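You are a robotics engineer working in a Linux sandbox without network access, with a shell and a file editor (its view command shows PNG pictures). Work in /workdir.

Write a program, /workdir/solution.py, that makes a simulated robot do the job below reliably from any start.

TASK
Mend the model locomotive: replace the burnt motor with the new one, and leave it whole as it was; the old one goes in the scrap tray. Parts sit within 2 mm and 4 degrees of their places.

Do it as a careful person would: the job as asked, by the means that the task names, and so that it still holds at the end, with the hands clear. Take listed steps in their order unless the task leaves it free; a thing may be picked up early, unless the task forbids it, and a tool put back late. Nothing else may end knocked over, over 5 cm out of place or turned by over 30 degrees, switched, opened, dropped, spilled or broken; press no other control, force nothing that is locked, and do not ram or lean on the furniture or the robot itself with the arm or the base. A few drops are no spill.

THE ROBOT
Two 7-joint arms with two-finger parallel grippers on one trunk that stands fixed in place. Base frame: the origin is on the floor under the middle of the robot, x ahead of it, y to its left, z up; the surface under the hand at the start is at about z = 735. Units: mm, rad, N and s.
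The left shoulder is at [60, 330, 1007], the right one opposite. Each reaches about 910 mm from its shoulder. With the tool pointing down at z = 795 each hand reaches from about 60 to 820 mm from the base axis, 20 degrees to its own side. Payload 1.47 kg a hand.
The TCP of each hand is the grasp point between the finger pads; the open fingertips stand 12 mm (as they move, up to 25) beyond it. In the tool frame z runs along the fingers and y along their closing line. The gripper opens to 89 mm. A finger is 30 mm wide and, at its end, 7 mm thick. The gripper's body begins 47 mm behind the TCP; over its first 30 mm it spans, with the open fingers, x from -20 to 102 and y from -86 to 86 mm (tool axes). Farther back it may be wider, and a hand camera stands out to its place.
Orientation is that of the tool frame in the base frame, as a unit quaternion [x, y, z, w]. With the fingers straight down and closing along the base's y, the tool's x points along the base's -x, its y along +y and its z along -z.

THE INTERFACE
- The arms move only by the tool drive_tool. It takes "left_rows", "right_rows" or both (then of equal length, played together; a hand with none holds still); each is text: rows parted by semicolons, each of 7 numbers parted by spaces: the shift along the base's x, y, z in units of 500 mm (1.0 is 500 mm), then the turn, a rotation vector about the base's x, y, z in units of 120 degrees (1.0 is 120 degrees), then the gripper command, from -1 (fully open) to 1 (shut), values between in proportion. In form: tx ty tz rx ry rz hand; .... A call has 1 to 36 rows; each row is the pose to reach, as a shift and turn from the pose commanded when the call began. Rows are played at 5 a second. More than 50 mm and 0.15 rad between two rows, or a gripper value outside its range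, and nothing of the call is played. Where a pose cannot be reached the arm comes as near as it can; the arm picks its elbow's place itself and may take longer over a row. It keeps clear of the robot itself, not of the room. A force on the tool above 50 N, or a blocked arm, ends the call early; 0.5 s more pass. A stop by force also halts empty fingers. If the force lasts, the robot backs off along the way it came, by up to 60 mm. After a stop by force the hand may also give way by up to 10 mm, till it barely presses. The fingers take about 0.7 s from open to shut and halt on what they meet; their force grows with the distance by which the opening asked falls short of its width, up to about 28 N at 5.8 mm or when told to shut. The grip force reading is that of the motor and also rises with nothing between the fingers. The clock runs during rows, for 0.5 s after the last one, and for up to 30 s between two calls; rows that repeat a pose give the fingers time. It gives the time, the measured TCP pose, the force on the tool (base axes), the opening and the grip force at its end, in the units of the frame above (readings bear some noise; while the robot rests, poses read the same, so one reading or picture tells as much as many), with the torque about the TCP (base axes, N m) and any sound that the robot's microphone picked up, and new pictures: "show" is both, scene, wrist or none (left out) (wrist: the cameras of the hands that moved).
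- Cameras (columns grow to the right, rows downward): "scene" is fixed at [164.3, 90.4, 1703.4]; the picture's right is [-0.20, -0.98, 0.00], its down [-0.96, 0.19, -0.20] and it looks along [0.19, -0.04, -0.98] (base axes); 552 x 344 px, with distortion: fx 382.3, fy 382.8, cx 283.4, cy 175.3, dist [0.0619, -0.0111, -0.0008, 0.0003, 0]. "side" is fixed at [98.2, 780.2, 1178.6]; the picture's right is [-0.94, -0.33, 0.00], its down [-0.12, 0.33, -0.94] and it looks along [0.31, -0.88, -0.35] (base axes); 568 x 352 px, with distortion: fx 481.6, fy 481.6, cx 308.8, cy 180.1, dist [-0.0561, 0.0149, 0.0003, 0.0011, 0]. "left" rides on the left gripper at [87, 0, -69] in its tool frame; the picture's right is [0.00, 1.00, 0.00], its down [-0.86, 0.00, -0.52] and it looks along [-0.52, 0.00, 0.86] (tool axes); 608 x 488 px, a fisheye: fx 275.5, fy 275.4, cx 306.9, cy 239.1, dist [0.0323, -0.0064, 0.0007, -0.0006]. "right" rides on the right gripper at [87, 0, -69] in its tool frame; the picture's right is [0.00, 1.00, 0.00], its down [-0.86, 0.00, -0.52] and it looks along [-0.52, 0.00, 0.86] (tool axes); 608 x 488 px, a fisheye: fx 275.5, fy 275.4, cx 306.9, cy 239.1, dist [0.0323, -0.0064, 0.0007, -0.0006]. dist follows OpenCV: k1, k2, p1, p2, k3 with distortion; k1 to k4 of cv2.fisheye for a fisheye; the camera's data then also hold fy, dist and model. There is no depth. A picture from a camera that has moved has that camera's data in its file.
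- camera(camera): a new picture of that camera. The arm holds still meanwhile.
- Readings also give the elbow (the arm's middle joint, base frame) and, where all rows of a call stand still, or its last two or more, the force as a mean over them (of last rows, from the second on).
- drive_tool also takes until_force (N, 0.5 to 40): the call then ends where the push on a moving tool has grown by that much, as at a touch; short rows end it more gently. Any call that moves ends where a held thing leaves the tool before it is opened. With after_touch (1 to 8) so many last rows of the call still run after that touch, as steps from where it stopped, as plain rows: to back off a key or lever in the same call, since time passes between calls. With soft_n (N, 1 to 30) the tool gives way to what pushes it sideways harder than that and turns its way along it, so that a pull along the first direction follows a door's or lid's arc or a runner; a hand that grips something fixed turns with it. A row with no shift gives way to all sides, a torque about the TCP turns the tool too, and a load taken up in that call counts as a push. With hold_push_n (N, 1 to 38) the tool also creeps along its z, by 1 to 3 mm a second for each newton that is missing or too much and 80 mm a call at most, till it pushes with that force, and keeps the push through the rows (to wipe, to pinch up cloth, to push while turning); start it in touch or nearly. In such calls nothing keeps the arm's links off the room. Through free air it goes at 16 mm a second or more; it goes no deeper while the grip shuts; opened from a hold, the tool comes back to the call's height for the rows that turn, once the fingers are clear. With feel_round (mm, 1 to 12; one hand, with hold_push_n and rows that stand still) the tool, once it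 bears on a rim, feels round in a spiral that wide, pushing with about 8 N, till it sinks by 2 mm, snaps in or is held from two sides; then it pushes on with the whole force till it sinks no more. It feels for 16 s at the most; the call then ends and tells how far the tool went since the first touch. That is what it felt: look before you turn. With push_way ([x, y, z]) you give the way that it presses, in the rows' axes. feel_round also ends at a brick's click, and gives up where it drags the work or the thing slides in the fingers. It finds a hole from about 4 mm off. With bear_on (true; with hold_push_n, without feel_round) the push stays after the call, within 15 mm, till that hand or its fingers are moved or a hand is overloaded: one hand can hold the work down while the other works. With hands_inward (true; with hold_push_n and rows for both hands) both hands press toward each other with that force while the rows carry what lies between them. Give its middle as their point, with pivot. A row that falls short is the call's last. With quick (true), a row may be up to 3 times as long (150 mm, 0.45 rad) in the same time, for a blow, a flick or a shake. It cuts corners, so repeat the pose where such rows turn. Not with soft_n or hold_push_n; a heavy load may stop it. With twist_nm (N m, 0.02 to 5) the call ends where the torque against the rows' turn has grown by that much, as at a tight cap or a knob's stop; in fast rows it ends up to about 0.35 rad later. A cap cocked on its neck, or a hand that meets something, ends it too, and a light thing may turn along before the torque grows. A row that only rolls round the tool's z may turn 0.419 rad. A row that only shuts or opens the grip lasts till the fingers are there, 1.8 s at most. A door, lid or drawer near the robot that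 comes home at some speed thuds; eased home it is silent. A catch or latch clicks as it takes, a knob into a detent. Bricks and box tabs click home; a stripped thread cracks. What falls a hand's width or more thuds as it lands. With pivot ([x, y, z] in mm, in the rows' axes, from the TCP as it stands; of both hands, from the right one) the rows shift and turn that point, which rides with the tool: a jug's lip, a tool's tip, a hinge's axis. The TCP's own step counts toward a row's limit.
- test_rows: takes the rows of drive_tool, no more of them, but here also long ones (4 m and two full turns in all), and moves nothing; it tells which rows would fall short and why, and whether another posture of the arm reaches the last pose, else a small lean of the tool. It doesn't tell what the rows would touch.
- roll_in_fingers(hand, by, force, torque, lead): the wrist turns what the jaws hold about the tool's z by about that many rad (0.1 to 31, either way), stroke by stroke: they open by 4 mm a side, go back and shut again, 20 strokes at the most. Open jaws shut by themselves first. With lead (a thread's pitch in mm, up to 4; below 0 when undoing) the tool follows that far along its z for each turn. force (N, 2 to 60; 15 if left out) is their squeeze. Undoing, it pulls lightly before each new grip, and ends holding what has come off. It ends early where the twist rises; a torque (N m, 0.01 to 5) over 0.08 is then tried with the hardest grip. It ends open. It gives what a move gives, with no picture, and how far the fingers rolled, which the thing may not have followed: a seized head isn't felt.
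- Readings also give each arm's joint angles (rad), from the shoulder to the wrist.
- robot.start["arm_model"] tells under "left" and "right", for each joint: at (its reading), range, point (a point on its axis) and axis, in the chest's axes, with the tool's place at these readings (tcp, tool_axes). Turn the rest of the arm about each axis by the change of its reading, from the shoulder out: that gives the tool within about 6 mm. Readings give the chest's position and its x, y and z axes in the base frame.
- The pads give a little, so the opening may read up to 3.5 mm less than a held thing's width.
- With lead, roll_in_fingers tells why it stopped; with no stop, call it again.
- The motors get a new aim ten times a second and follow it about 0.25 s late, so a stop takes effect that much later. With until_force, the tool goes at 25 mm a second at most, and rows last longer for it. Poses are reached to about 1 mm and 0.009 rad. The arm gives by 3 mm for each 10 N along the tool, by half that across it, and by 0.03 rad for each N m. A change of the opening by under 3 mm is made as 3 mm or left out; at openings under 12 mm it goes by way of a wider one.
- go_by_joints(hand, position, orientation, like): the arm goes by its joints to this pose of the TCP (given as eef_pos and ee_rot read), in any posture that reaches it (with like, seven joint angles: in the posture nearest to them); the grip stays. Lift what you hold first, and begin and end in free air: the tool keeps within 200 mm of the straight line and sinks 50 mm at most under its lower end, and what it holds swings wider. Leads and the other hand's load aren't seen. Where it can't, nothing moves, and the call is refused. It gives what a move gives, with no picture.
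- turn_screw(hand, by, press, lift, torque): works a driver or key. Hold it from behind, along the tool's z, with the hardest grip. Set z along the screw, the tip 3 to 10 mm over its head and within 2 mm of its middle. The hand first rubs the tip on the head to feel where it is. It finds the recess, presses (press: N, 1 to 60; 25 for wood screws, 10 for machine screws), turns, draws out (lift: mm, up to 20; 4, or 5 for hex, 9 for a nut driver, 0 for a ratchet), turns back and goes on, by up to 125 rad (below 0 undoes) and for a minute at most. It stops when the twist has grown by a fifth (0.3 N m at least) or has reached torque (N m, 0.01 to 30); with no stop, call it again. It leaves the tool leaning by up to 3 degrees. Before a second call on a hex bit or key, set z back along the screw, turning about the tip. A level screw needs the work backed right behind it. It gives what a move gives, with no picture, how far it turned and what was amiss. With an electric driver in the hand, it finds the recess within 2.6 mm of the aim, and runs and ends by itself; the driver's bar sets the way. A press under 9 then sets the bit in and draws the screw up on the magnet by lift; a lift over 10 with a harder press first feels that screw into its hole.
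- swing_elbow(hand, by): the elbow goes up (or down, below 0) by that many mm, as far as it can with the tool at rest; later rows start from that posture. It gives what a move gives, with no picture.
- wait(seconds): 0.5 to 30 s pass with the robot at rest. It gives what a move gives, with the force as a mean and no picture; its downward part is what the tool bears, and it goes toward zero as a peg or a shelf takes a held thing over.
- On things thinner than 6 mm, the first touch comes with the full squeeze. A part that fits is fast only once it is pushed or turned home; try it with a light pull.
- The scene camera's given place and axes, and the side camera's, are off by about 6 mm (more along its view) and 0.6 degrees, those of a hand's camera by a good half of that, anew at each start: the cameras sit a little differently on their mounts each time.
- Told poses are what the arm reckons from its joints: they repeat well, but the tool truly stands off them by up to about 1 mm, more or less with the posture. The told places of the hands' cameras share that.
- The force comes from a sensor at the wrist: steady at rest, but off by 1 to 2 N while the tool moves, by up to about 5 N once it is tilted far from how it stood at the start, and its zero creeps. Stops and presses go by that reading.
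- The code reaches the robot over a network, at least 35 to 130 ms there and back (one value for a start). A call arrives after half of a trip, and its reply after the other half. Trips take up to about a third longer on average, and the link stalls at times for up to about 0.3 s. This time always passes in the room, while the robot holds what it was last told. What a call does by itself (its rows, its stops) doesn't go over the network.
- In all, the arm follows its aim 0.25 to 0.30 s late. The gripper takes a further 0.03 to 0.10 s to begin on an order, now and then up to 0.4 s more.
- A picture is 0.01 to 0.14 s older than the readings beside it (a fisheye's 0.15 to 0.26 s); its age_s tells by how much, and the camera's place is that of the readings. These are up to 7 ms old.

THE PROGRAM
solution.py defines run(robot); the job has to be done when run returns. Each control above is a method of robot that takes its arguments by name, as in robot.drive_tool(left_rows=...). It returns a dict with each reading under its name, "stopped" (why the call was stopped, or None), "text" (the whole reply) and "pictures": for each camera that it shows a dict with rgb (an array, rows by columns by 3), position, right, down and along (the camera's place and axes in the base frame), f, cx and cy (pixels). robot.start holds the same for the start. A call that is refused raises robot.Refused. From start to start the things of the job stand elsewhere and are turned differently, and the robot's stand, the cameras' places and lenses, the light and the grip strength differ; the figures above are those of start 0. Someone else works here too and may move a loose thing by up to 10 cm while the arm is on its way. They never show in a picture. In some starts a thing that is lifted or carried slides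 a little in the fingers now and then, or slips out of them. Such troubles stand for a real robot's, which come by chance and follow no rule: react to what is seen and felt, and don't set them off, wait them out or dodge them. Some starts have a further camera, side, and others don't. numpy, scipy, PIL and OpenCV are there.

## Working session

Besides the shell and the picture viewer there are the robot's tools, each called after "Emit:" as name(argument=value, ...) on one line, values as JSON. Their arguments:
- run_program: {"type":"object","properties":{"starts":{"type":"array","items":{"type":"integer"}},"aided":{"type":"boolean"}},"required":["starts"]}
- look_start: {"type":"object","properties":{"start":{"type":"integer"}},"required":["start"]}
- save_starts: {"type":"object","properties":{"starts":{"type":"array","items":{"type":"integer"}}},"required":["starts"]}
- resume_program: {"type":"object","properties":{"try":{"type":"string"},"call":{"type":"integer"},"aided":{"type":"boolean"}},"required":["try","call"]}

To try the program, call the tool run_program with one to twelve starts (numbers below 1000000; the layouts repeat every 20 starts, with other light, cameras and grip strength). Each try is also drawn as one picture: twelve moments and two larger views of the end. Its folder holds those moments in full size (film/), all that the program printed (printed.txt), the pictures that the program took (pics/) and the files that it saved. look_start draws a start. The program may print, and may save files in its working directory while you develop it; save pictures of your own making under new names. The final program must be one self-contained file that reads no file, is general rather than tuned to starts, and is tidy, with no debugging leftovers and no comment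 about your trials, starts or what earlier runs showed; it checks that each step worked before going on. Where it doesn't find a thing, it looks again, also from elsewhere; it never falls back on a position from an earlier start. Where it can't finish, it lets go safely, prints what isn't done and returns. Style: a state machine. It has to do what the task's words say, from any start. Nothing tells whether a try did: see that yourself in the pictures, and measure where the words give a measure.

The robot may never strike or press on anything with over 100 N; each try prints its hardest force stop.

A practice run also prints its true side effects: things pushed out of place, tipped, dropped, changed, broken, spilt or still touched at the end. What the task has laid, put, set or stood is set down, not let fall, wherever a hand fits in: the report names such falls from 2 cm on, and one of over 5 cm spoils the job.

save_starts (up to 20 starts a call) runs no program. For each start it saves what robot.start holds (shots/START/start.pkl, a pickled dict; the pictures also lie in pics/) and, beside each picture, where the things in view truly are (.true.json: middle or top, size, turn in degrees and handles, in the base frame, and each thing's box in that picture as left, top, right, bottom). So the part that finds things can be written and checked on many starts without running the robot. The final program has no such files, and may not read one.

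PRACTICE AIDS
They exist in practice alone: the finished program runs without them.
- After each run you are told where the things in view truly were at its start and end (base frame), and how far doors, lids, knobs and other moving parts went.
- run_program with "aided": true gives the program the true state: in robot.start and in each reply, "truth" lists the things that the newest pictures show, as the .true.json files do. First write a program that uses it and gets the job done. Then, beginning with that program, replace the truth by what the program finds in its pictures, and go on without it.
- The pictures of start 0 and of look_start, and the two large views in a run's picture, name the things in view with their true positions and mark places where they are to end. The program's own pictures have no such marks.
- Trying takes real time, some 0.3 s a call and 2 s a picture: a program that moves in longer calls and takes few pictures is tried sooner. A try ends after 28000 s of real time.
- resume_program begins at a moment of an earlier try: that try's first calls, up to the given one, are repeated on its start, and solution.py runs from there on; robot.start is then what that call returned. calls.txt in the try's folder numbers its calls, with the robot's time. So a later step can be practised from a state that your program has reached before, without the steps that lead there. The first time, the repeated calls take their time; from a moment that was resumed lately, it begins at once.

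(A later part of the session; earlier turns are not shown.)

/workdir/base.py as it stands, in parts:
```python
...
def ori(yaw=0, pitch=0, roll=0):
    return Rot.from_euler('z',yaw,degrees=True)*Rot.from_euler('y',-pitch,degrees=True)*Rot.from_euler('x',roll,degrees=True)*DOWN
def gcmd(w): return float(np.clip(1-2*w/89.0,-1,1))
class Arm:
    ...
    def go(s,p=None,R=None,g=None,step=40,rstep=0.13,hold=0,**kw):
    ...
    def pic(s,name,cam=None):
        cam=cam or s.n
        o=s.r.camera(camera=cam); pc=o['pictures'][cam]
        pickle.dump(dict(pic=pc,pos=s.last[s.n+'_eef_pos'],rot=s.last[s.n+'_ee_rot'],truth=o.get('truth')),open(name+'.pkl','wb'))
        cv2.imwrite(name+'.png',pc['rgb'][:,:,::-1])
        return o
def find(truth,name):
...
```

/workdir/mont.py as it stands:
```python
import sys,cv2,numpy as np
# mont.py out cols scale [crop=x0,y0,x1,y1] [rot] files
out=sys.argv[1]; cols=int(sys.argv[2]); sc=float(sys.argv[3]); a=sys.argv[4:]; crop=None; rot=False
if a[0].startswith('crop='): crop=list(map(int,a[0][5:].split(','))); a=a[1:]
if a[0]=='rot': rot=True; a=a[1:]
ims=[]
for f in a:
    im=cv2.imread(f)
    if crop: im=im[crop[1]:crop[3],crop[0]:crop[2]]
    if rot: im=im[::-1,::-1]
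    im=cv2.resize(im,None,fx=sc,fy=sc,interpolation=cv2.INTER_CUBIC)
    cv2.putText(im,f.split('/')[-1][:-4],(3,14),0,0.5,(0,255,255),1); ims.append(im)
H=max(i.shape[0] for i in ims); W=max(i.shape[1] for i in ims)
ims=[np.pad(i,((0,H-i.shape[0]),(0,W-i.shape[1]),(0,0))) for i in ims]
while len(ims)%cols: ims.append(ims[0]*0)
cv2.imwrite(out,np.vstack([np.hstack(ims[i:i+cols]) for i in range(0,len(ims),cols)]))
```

View /workdir/m.png

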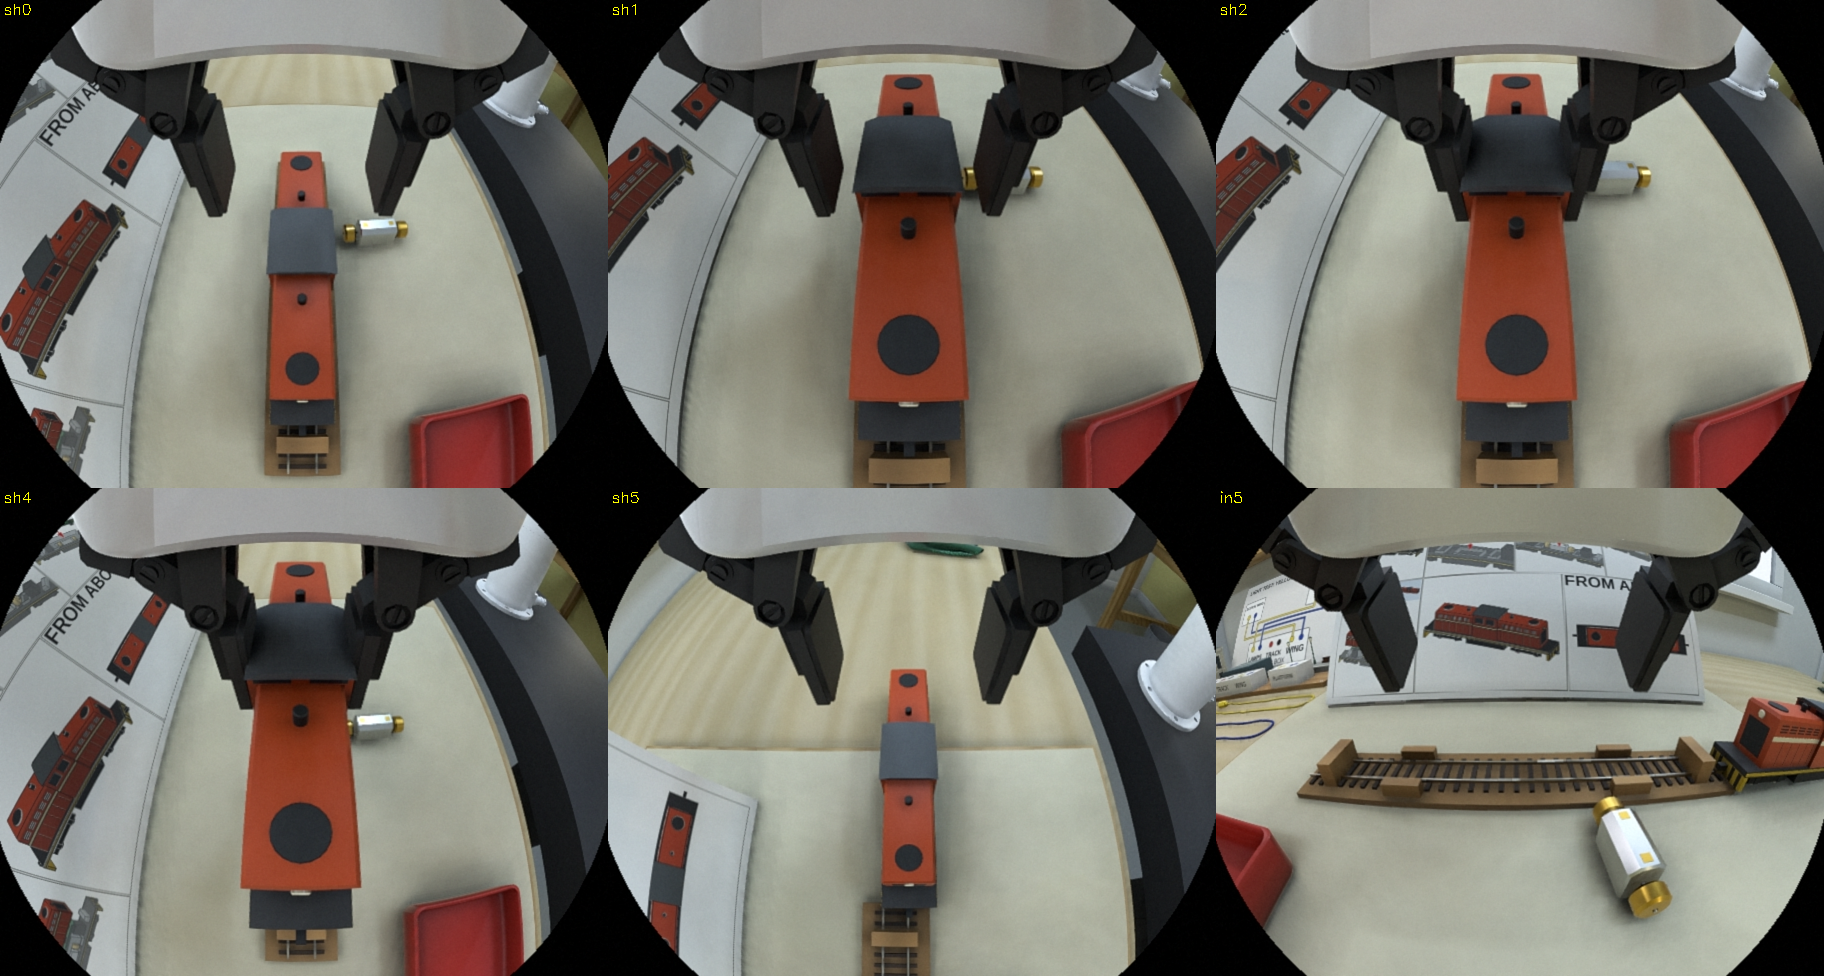

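```bash
cd /workdir; cat > geo.py <<'E'
import numpy as np, cv2, pickle
def proj(pc,P):
    P=np.asarray(P,float); d=P-np.array(pc['position'])
    x=d@np.array(pc['right']); y=d@np.array(pc['down']); z=d@np.array(pc['along']); k=pc['dist']
    if pc['model']=='fisheye':
        r=np.hypot(x,y)+1e-9; t=np.arctan2(r,z); t2=t*t
        s=t*(1+t2*(k[0]+t2*(k[1]+t2*(k[2]+t2*k[3]))))/r; u,v=x*s,y*s
    else:
        a,b=x/z,y/z; r2=a*a+b*b; s=1+r2*(k[0]+r2*(k[1]+r2*k[4]))
        u=a*s+2*k[2]*a*b+k[3]*(r2+2*a*a); v=b*s+k[2]*(r2+2*b*b)+2*k[3]*a*b
    return np.stack([pc['cx']+pc['f']*u,pc['cy']+pc['fy']*v],-1)
def plane(pc,o,eu,ev,ur,vr,res=0.25,grid=10):
    us=np.arange(ur[0],ur[1],res); vs=np.arange(vr[1],vr[0],-res)
    U,V=np.meshgrid(us,vs); P=np.array(o)+U[...,None]*np.array(eu)+V[...,None]*np.array(ev)
    m=proj(pc,P).astype(np.float32)
    im=cv2.remap(pc['rgb'],m[...,0],m[...,1],cv2.INTER_CUBIC)[:,:,::-1].copy()
    im=(255*(im/255.)**0.65).astype(np.uint8)
    if grid:
        for u in np.arange(np.ceil(ur[0]/grid)*grid,ur[1],grid):
            c=int(round((u-ur[0])/res)); im[::6,c]=(255,255,0); cv2.putText(im,'%d'%u,(c-8,10),0,0.35,(255,0,0),1)
        for v in np.arange(np.ceil(vr[0]/grid)*grid,vr[1],grid):
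            r=min(len(vs)-1,int(round((vr[1]-v)/res))); im[r,::6]=(255,255,0); cv2.putText(im,'%d'%v,(0,r+4),0,0.35,(255,0,0),1)
    return im
def load(f): return pickle.load(open(f,'rb'))['pic']
def stack(ims,out):
    W=max(i.shape[1] for i in ims); cv2.imwrite(out,np.vstack([np.pad(i,((0,4),(0,W-i.shape[1]),(0,0))) for i in ims]))
E
python3 - <<'E'
from geo import *
a=load('runs/003_start0/loco3.pkl'); b=load('runs/003_start0/loco1.pkl'); c=load('runs/004_start0/sh0.pkl'); d=load('runs/004_start0/in5.pkl');e=load('runs/004_start0/in4.pkl')
r=0.16
stack([plane(a,[450-18.5,15,0],[0,1,0],[0,0,1],(-135,135),(735,825),r),plane(b,[450,15,804],[0,1,0],[1,0,0],(-135,135),(-30,30),r),plane(c,[450,15,769],[0,1,0],[1,0,0],(-135,135),(-30,30),r),plane(e,[450,15,752],[0,1,0],[1,0,0],(-135,135),(-30,30),r)],'m.png')
E
```

```text
(no output)
```

View /workdir/m.png

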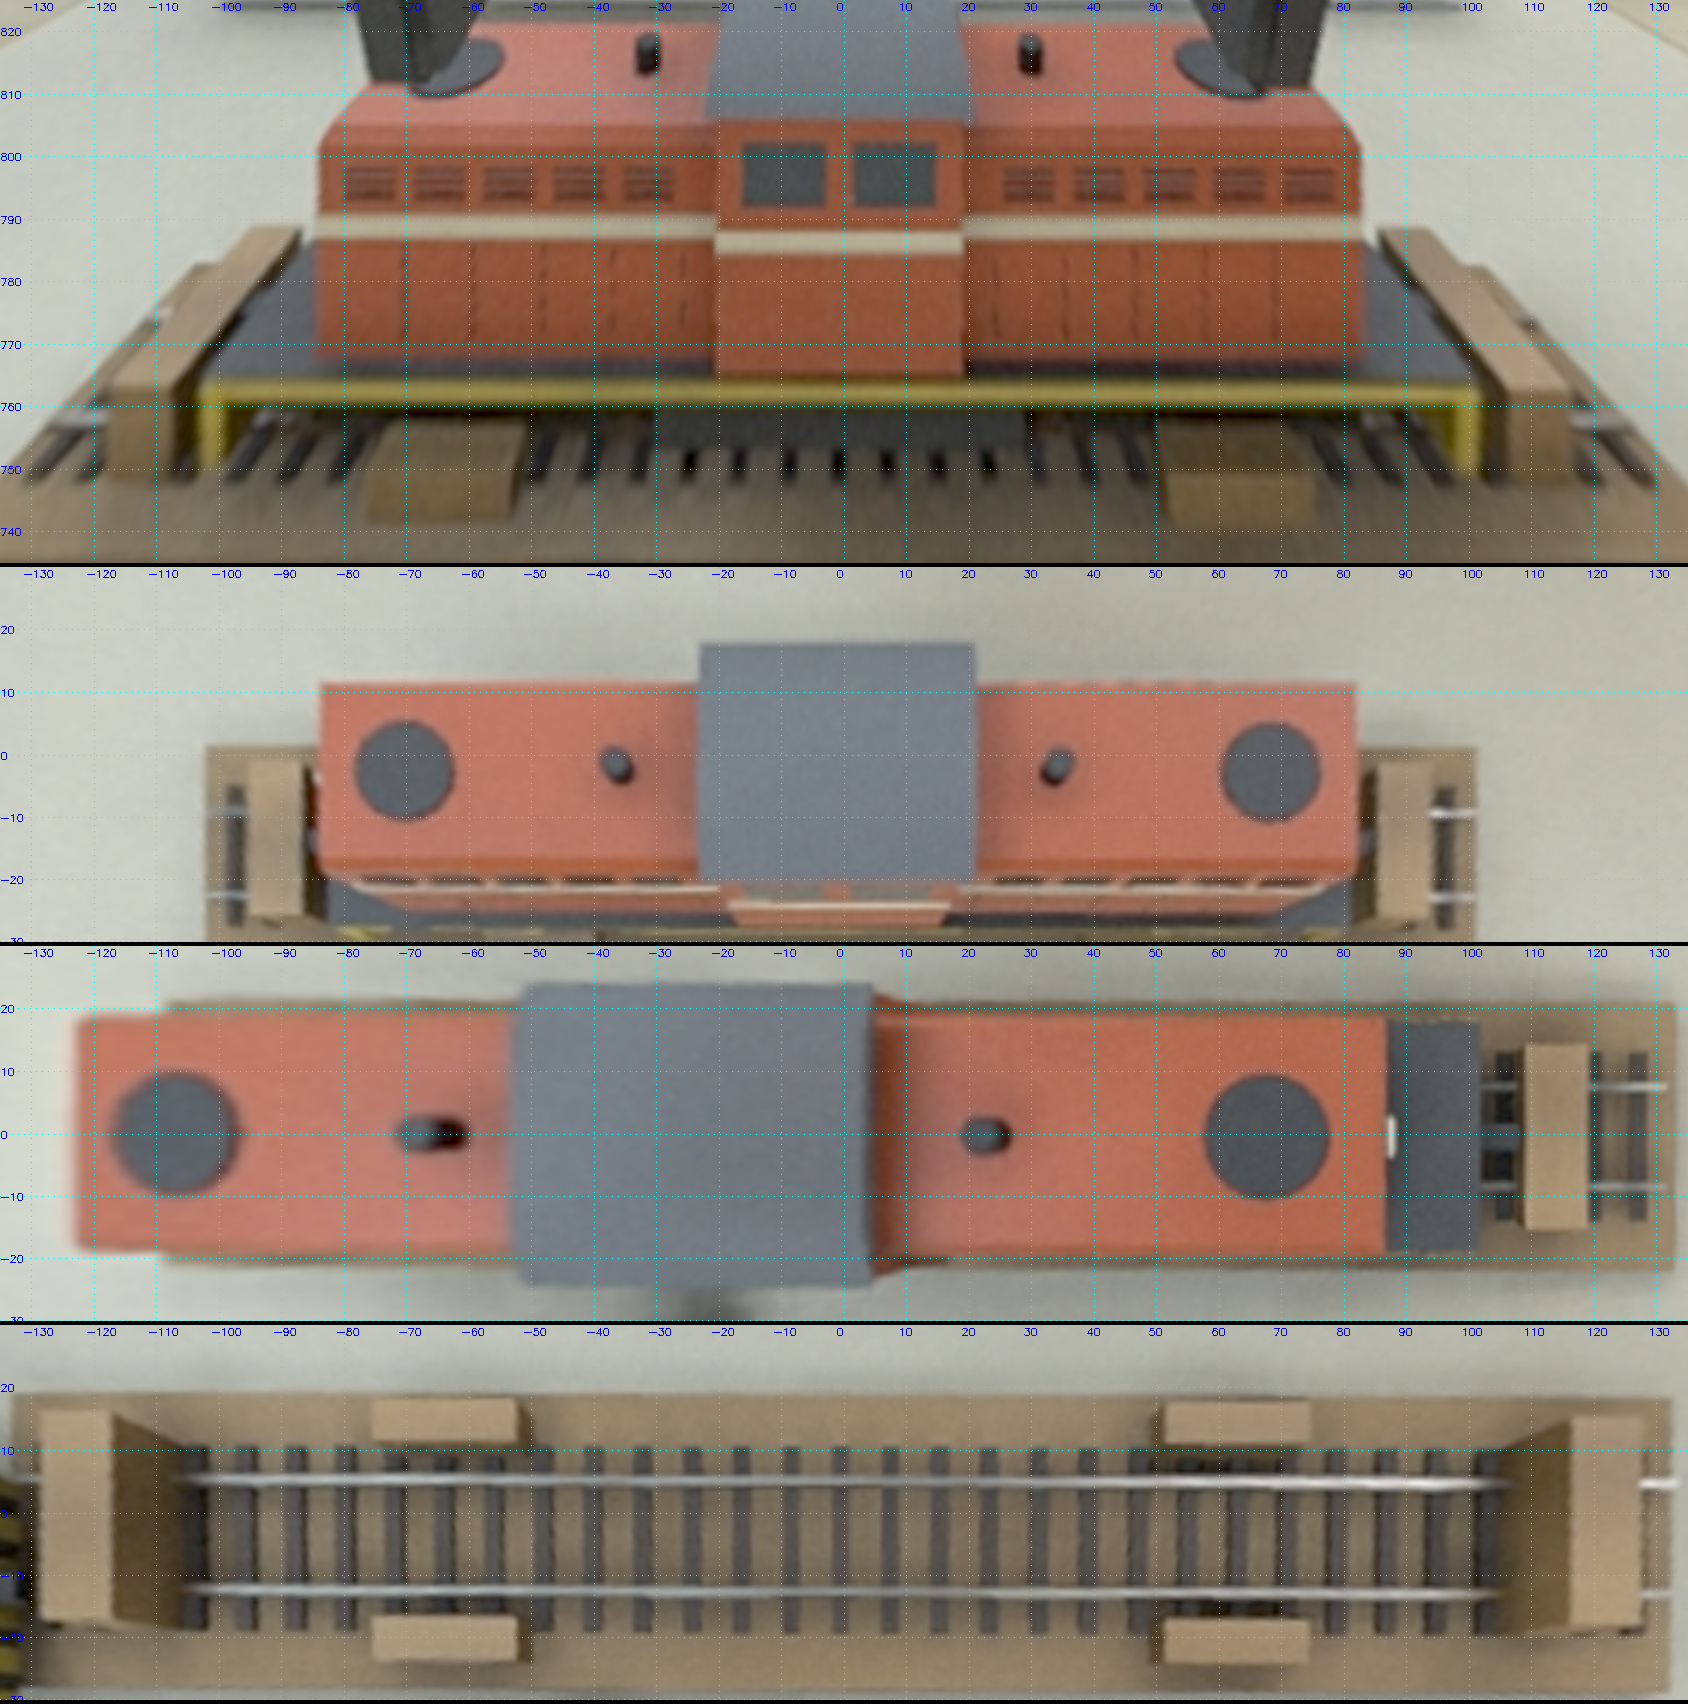

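```bash
cd /workdir; cat > e3.py <<'E'
def F(o): print('     L',o['left_eef_pos'],o['left_wrist_force'],o['left_ft_torque'],[ (t['name'][11:],t['centre'],t['tilt']) for t in o.get('truth',[]) if 'shell' in t['name'] or 'chassis' in t['name']])
def run(robot):
    c=np.array(find(robot.start['truth'],'locomotive chassis')['centre'])
    L=Arm(robot,'left'); A=Arm(robot,'right')
    RL=ori(0,0,-35); zl=RL.apply([0,0,1]); print(zl)
    tip=np.array([c[0],c[1]+90.5,773])
    L.go(tip-24.5*zl+[0,40,80],RL,g=1)
    A.go([c[0]-30,c[1]-120,950],ori(-135))
    Y=ori(-270)
    o=A.go([c[0],c[1],870],Y,g=gcmd(60)); print(o['text'])
    L.go(tip-24.5*zl+[0,0,10])
    A.go([c[0],c[1],808],Y,until_force=8)
    A.go(g=1,hold=3); A.pic('a1')
    o=L.go(tip-24.5*zl+[0,0,-10],until_force=3,step=3); print(o['text'])
    o=L.go(hold=4,hold_push_n=12,push_way=[0,0,-1],bear_on=True); print(o['text'])
    L.pic('l1'); L.pic('s1','side')
    for k in range(12):
        o=A.go(A.p+[0,0,1.5],hold=2,show='wrist'); F(o)
    L.pic('l2'); L.pic('s2','side'); A.pic('a2')
E
cat base.py e3.py > solution.py
```

```text
(no output)
```

Emit:
run_program(starts=[0], aided=true)

```text
start 0: the program ran to its end; ended at 35 s after 26 calls; force stops 0; side effects: loco chassis is still touched; loco shell is still touched; picture: runs/005_start0/film.png
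truly, at the start (base frame, mm): new motor middle [389.0, -29.0, 754.0], turned -175.0 degrees; locomotive shell middle [450.0, 15.0, 790.0], turned -90.0 degrees; scrap tray top [335.0, 180.0, 748.0], turned -90.0 degrees; scrap tray middle [335.0, 180.0, 756.0], turned -90.0 degrees; locomotive chassis middle [450.0, 15.0, 770.0], turned -90.0 degrees; blue lead middle [540.0, 421.0, 737.0]; locomotive leaflet middle [667.0, 15.0, 877.0], turned -90.0 degrees; cream project board middle [510.0, 15.0, 749.0], turned -90.0 degrees; yellow lead middle [625.0, 421.0, 737.0]; blue plug middle [520.0, 574.0, 741.0], turned 180.0 degrees; blue plug middle [560.0, 574.0, 741.0], turned -180.0 degrees; yellow plug middle [605.0, 574.0, 741.0], turned -180.0 degrees; yellow plug middle [645.0, 574.0, 741.0], turned 180.0 degrees
truly, at the end (base frame, mm): new motor middle [389.0, -29.0, 754.0], turned -175.0 degrees; locomotive shell middle [450.0, 16.0, 802.0], turned -90.0 degrees; scrap tray top [335.0, 180.0, 748.0], turned -90.0 degrees; locomotive chassis middle [450.0, 13.0, 782.0], turned -90.0 degrees; cream project board middle [510.0, 15.0, 749.0], turned -90.0 degrees; scrap tray middle [335.0, 180.0, 756.0], turned -90.0 degrees; locomotive leaflet middle [667.0, 15.0, 877.0], turned -90.0 degrees; blue lead middle [540.0, 421.0, 737.0]; yellow lead middle [625.0, 421.0, 737.0]
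L [450.3, 119.0, 791.2] [-1.4, 0.2, 12.4] [-0.12, 0.18, -0.06] [('shell', [450.0, 15.0, 792.0], 1), ('chassis', [450.0, 14.0, 772.0], 1)]
right -> [450.   15.  815.5] at [449.6, 14.4, 810.9] [-0.706, 0.708, -0.006, -0.006] F [1.1, 2.4, -12.4] T [-0.69, -0.08, -0.06] w 36.0 27.8 stop None []
     L [450.2, 118.6, 791.0] [-1.1, -0.5, 11.9] [-0.16, 0.15, -0.09] [('shell', [450.0, 15.0, 793.0], 2), ('chassis', [450.0, 14.0, 773.0], 2)]
right -> [450.  15. 817.] at [449.6, 14.5, 812.7] [-0.705, 0.709, -0.006, -0.006] F [1.0, 3.1, -12.6] T [-0.71, -0.1, -0.09] w 36.0 27.8 stop None []
     L [450.2, 117.9, 790.7] [-0.7, -2.1, 11.1] [-0.14, 0.13, -0.08] [('shell', [450.0, 14.0, 795.0], 3), ('chassis', [450.0, 13.0, 774.0], 3)]
right -> [450.   15.  818.5] at [449.3, 14.2, 814.2] [-0.705, 0.709, -0.006, -0.006] F [1.2, 3.1, -12.8] T [-0.67, -0.09, -0.13] w 36.0 27.9 stop None []
     L [450.1, 117.4, 790.3] [-2.3, -1.2, 12.5] [-0.2, 0.15, -0.1] [('shell', [449.0, 14.0, 796.0], 4), ('chassis', [449.0, 13.0, 776.0], 4)]
right -> [450.  15. 820.] at [449.9, 14.7, 815.4] [-0.705, 0.709, -0.005, -0.006] F [1.2, 3.3, -13.0] T [-0.66, -0.11, -0.1] w 36.0 27.4 stop None []
     L [450.5, 117.4, 790.1] [-0.9, -2.1, 11.6] [-0.24, 0.11, -0.07] [('shell', [450.0, 15.0, 797.0], 5), ('chassis', [450.0, 13.0, 777.0], 5)]
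right -> [450.   15.  821.5] at [449.6, 15.2, 817.3] [-0.705, 0.709, -0.005, -0.006] F [0.9, 3.3, -13.1] T [-0.63, -0.1, -0.1] w 36.0 27.8 stop None []
     L [450.3, 117.1, 789.8] [-0.9, -2.6, 11.0] [-0.25, 0.1, -0.04] [('shell', [450.0, 15.0, 799.0], 6), ('chassis', [450.0, 13.0, 779.0], 6)]
right -> [450.  15. 823.] at [449.6, 14.9, 818.4] [-0.705, 0.709, -0.005, -0.006] F [0.9, 4.2, -13.4] T [-0.66, -0.11, -0.12] w 36.0 27.4 stop None []
     L [450.3, 116.6, 790.0] [-0.6, -3.6, 11.6] [-0.29, 0.15, -0.04] [('shell', [449.0, 15.0, 800.0], 7), ('chassis', [450.0, 13.0, 779.0], 7)]
right -> [450.   15.  824.5] at [449.7, 15.8, 819.6] [-0.706, 0.708, -0.005, -0.006] F [0.2, 4.4, -14.2] T [-0.65, -0.11, -0.09] w 36.0 27.9 stop None []
     L [450.3, 116.8, 789.7] [-0.8, -3.3, 11.2] [-0.27, 0.12, 0.01] [('shell', [450.0, 16.0, 801.0], 7), ('chassis', [450.0, 13.0, 781.0], 8)]
right -> [450.  15. 826.] at [449.6, 15.9, 821.2] [-0.706, 0.708, -0.005, -0.005] F [0.5, 4.7, -14.0] T [-0.63, -0.08, -0.09] w 36.3 27.8 stop None []
     L [450.3, 116.6, 789.5] [-0.7, -3.8, 11.2] [-0.31, 0.11, 0.0] [('shell', [450.0, 16.0, 802.0], 8), ('chassis', [450.0, 13.0, 782.0], 8)]
```

```bash
cd /workdir; R=runs/005_start0; grep -v "^\[{" $R/printed.txt | cut -c1-220 | grep -v -e ^chest -e gripper_w -e finger_f -e ee_rot -e ft_tor | head -50; python3 mont.py m.png 2 1.4 $R/{l1,l2,s1,s2}.png; 
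```

```text
[ 0.         -0.57357644 -0.81915204]
left -> [450.  159.6 873.1] at [450.3, 159.7, 873.4] [0.0, 0.954, -0.301, 0.0] F [0.0, 0.4, 0.1] T [-0.07, 0.01, -0.03] w 0.0 22.9 stop None []
right -> [ 420. -105.  950.] at [420.0, -104.8, 949.3] [0.924, 0.383, -0.002, 0.0] F [-0.1, -0.1, 0.1] T [0.02, -0.03, 0.0] w 88.8 0.1 stop None []
right -> [450.  15. 870.] at [450.1, 14.8, 870.1] [0.708, -0.707, -0.002, -0.001] F [0.0, 0.1, 0.1] T [-0.01, -0.01, 0.0] w 60.0 0.0 stop None []
clock: 10.6
left_eef_pos: [450.2, 159.6, 873.6]
left_wrist_force: [0.1, 0.4, 0.2]
left_joint angles: [1.679, -0.546, -1.491, 2.515, 0.105, 0.56, -3.06]
left_elbow: [127.9, 471.9, 1259.8]
right_eef_pos: [450.1, 14.8, 870.1]
right_wrist_force: [0.0, 0.1, 0.1]
right_joint angles: [0.819, 0.279, -0.103, 1.981, 0.042, 0.883, 2.262]
right_elbow: [153.2, -237.9, 1274.0]
right joints allow a turn about the tool's z of: [0.873, -5.934]
left -> [450.  119.6 803.1] at [449.6, 119.6, 803.0] [0.001, 0.954, -0.301, -0.001] F [0.4, 0.2, 0.0] T [-0.06, 0.05, -0.06] w 0.0 22.8 stop None []
right -> [450.  15. 808.] at [450.1, 14.6, 807.8] [0.708, -0.706, -0.002, -0.001] F [-0.1, 0.0, 0.1] T [0.0, -0.01, 0.0] w 60.0 0.1 stop None []
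right -> [450.  15. 808.] at [450.2, 14.6, 808.0] [-0.707, 0.708, 0.001, 0.001] F [0.2, 0.2, 0.2] T [-0.02, -0.05, 0.0] w 36.3 27.7 stop None []
left -> [450.  119.6 783.1] at [450.3, 119.5, 791.5] [0.0, 0.954, -0.301, 0.0] F [0.2, 0.2, 0.6] T [-0.06, 0.0, -0.01] w 0.0 22.8 stop stopped in row 6 (left hand): the force on the tool changed by as much as was asked; 
clock: 18.6
left_eef_pos: [450.3, 119.5, 791.5]
left_wrist_force: [0.2, 0.2, 0.6]
left_joint angles: [2.091, -0.787, -1.916, 2.503, -0.407, 0.307, -2.717]
left_elbow: [212.0, 496.9, 1201.0]
right_eef_pos: [450.1, 14.5, 807.9]
right_wrist_force: [-0.2, -0.1, 0.0]
right_joint angles: [0.812, 0.386, -0.094, 2.032, 0.058, 0.726, 2.255]
right_elbow: [172.9, -218.0, 1259.3]
left joints allow a turn about the tool's z of: [0.873, -6.283]
stopped in row 6 (left hand): the force on the tool changed by as much as was asked; the commanded pose now lies on the row's line, as far along as the tool got
left -> [450.3 119.5 791.5] at [450.1, 119.5, 791.4] [0.001, 0.953, -0.302, 0.0] F [-2.6, 2.7, 10.9] T [-0.09, 0.15, -0.08] w 0.0 22.6 stop None []
clock: 20.2
left_eef_pos: [450.1, 119.5, 791.4]
left_wrist_force: [-2.6, 2.7, 10.9]
left_mean force: [-2.71, 2.77, 11.39]
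left_still pressing with: 12
left_joint angles: [2.089, -0.792, -1.916, 2.501, -0.408, 0.309, -2.719]
left_elbow: [212.0, 498.1, 1200.0]
right_eef_pos: [450.0, 14.5, 807.9]
right_wrist_force: [0.0, -0.4, 0.0]
right_mean force: [-0.04, -0.33, 0.08]
right_joint angles: [0.813, 0.386, -0.094, 2.032, 0.056, 0.723, 2.257]
right_elbow: [172.9, -218.0, 1259.3]
left joints allow a turn about the tool's z of: [0.873, -6.283]
right -> [450.   15.  809.5] at [450.0, 14.5, 807.9] [-0.706, 0.708, 0.001, 0.002] F [0.6, 0.3, -2.5] T [0.02, -0.13, -0.02] w 36.3 28.2 stop None []
     L [450.1, 119.5, 791.4] [-2.5, 2.6, 11.0] [-0.08, 0.19, -0.11] [('shell', [450.0, 15.0, 790.0], 0), ('chassis', [450.0, 15.0, 770.0], 0)]
right -> [450.  15. 811.] at [449.7, 13.9, 808.6] [-0.705, 0.709, -0.002, -0.001] F [1.3, 1.0, -6.0] T [-0.27, -0.1, -0.1] w 36.3 27.9 stop None []
     L [450.3, 119.0, 791.2] [-3.3, 2.8, 13.4] [-0.12, 0.17, -0.1] [('shell', [450.0, 15.0, 791.0], 0), ('chassis', [450.0, 14.0, 771.0], 1)]
right -> [450.   15.  812.5] at [449.8, 13.7, 808.8] [-0.705, 0.709, -0.003, -0.002] F [2.3, 1.8, -9.3] T [-0.3, -0.15, -0.09] w 36.0 28.4 stop None []
     L [450.3, 118.8, 791.3] [-2.5, 1.7, 10.7] [-0.1, 0.17, -0.11] [('shell', [450.0, 14.0, 791.0], 1), ('chassis', [450.0, 14.0, 771.0], 1)]
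right -> [450.  15. 814.] at [449.9, 14.5, 809.9] [-0.705, 0.709, -0.006, -0.006] F [0.9, 1.0, -10.8] T [-0.64, -0.1, -0.1] w 36.0 28.0 stop None []
```

View /workdir/m.png

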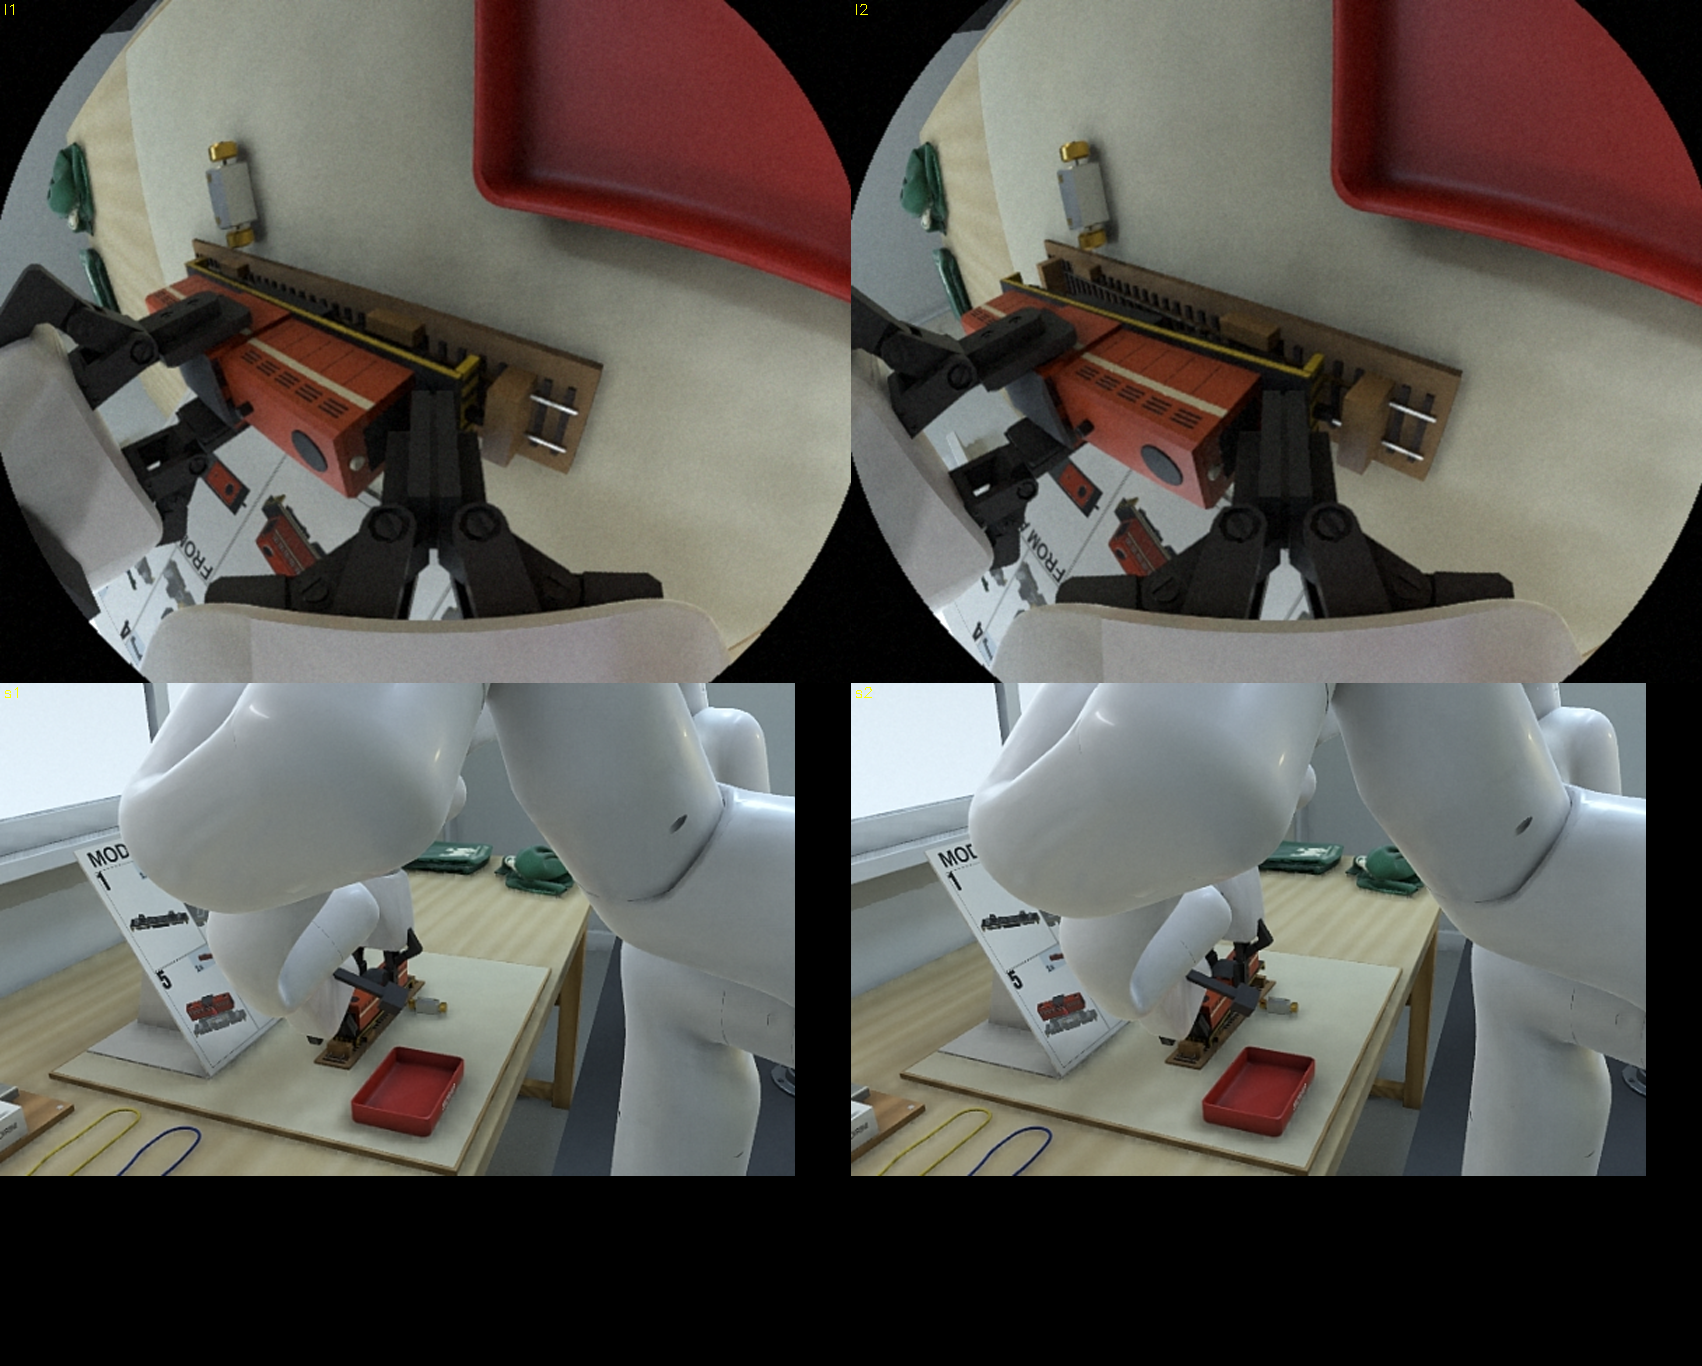

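```bash
cd /workdir; cat > e3.py <<'E'
def F(o): print('     L',o['left_eef_pos'],o['left_wrist_force'],[ (t['name'][:20],t['centre'],t['tilt']) for t in o.get('truth',[]) if 'loco' in t['name'] and 'leaf' not in t['name']])
def run(robot):
    c=np.array(find(robot.start['truth'],'locomotive chassis')['centre'])
    L=Arm(robot,'left'); A=Arm(robot,'right')
    RL=ori(0,0,-48); zl=RL.apply([0,0,1]); print(zl)
    tip=np.array([c[0],c[1]+91.5,774])
    L.go(tip-24.5*zl+[0,60,60],RL,g=1)
    A.go([c[0]-30,c[1]-120,950],ori(-135))
    Y=ori(-270)
    o=A.go([c[0],c[1]+60,850],Y,g=gcmd(55))
    o=A.go([c[0],c[1]+60,800],Y,until_force=8)
    o=L.go(tip-24.5*zl+[0,0,10]); print(o['text'])
    A.go(g=1,hold=3); A.pic('a1')
    o=L.go(tip-24.5*zl+[0,0,-10],until_force=3,step=3)
    o=L.go(hold=4,hold_push_n=10,push_way=[0,0,-1]); print(o['text'])
    L.pic('l1'); L.pic('s1','side')
    for k in range(16):
        o=A.go(A.p+[0,0,1.5],hold=2,show='wrist'); F(o)
    L.pic('l2'); L.pic('s2','side'); A.pic('a2')
E
cat base.py e3.py > solution.py
```

```text
(no output)
```

Emit:
run_program(starts=[0], aided=true)

```text
start 0: the program ran to its end; ended at 42 s after 30 calls; force stops 0; side effects: loco chassis is still touched; loco shell is still touched; picture: runs/006_start0/film.png
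truly, at the start (base frame, mm): new motor middle [389.0, -29.0, 754.0], turned -175.0 degrees; locomotive shell middle [450.0, 15.0, 790.0], turned -90.0 degrees; scrap tray top [335.0, 180.0, 748.0], turned -90.0 degrees; scrap tray middle [335.0, 180.0, 756.0], turned -90.0 degrees; locomotive chassis middle [450.0, 15.0, 770.0], turned -90.0 degrees; blue lead middle [540.0, 421.0, 737.0]; locomotive leaflet middle [667.0, 15.0, 877.0], turned -90.0 degrees; cream project board middle [510.0, 15.0, 749.0], turned -90.0 degrees; yellow lead middle [625.0, 421.0, 737.0]; blue plug middle [520.0, 574.0, 741.0], turned 180.0 degrees; blue plug middle [560.0, 574.0, 741.0], turned -180.0 degrees; yellow plug middle [605.0, 574.0, 741.0], turned -180.0 degrees; yellow plug middle [645.0, 574.0, 741.0], turned 180.0 degrees
truly, at the end (base frame, mm): new motor middle [389.0, -29.0, 754.0], turned -175.0 degrees; bridge weight middle [451.0, 14.0, 780.0], turned -90.0 degrees; locomotive shell middle [450.0, 15.0, 814.0], turned -90.0 degrees; burnt motor middle [451.0, 14.0, 775.0], turned -90.0 degrees; scrap tray top [335.0, 180.0, 748.0], turned -90.0 degrees; locomotive chassis middle [451.0, 14.0, 770.0], turned -90.0 degrees; cream project board middle [510.0, 15.0, 749.0], turned -90.0 degrees; scrap tray middle [335.0, 180.0, 756.0], turned -90.0 degrees; locomotive leaflet middle [667.0, 15.0, 877.0], turned -90.0 degrees; blue lead middle [540.0, 421.0, 737.0]; yellow lead middle [625.0, 421.0, 737.0]
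None []
     L [450.4, 124.7, 789.2] [-0.3, 0.9, 8.8] [('locomotive shell', [450.0, 15.0, 803.0], 0), ('locomotive chassis', [451.0, 14.0, 770.0], 0)]
right -> [450.   75.  813.5] at [450.8, 75.2, 814.0] [0.707, -0.707, -0.003, -0.001] F [-0.1, 0.2, -0.3] T [0.0, -0.03, -0.01] w 30.3 27.7 stop None []
     L [450.4, 124.7, 789.2] [-0.4, 0.9, 9.0] [('locomotive shell', [451.0, 15.0, 804.0], 0), ('locomotive chassis', [451.0, 14.0, 770.0], 0)]
right -> [450.  75. 815.] at [450.5, 75.0, 815.8] [0.707, -0.707, -0.003, -0.001] F [-0.1, 0.3, -0.3] T [-0.02, -0.02, -0.01] w 30.3 28.2 stop None []
     L [450.4, 124.7, 789.2] [-0.2, 1.1, 9.0] [('locomotive shell', [450.0, 15.0, 806.0], 0), ('locomotive chassis', [451.0, 14.0, 770.0], 0)]
right -> [450.   75.  816.5] at [450.5, 74.9, 816.8] [0.707, -0.707, -0.003, -0.001] F [-0.1, 0.0, -0.7] T [0.03, -0.03, -0.01] w 30.3 28.3 stop None []
     L [450.4, 124.7, 789.2] [-0.6, 1.0, 8.7] [('locomotive shell', [450.0, 15.0, 807.0], 0), ('locomotive chassis', [451.0, 14.0, 770.0], 0)]
right -> [450.  75. 818.] at [450.4, 75.3, 818.7] [0.707, -0.707, -0.003, -0.001] F [-0.1, 0.3, -0.2] T [-0.02, -0.02, 0.0] w 30.3 27.8 stop None []
     L [450.4, 124.7, 789.2] [-0.4, 1.2, 9.1] [('locomotive shell', [450.0, 15.0, 809.0], 0), ('locomotive chassis', [451.0, 14.0, 770.0], 0)]
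right -> [450.   75.  819.5] at [450.2, 75.3, 819.7] [0.708, -0.706, -0.003, -0.001] F [-0.1, 0.3, -0.5] T [-0.03, -0.02, 0.0] w 30.3 27.8 stop None []
     L [450.4, 124.7, 789.2] [-0.3, 1.3, 9.1] [('locomotive shell', [450.0, 15.0, 810.0], 0), ('locomotive chassis', [451.0, 14.0, 770.0], 0)]
right -> [450.  75. 821.] at [450.0, 75.2, 821.5] [0.707, -0.707, -0.003, -0.001] F [0.0, 0.0, -0.3] T [0.03, 0.0, 0.0] w 30.3 28.1 stop None []
     L [450.4, 124.7, 789.2] [-0.3, 1.0, 8.9] [('locomotive shell', [450.0, 15.0, 811.0], 0), ('locomotive chassis', [451.0, 14.0, 770.0], 0)]
right -> [450.   75.  822.5] at [449.9, 75.2, 822.5] [0.708, -0.706, -0.003, -0.001] F [-0.2, 0.4, -0.6] T [-0.03, -0.03, -0.01] w 30.3 28.1 stop None []
     L [450.4, 124.7, 789.2] [-0.3, 0.9, 8.8] [('locomotive shell', [450.0, 15.0, 812.0], 0), ('locomotive chassis', [451.0, 14.0, 770.0], 0)]
right -> [450.  75. 824.] at [450.0, 75.1, 824.3] [0.707, -0.707, -0.003, -0.001] F [-0.2, 0.2, -0.4] T [-0.01, -0.02, 0.0] w 30.3 28.4 stop None []
     L [450.4, 124.7, 789.2] [-0.5, 0.9, 8.8] [('locomotive shell', [450.0, 15.0, 814.0], 0), ('locomotive chassis', [451.0, 14.0, 770.0], 0)]
```

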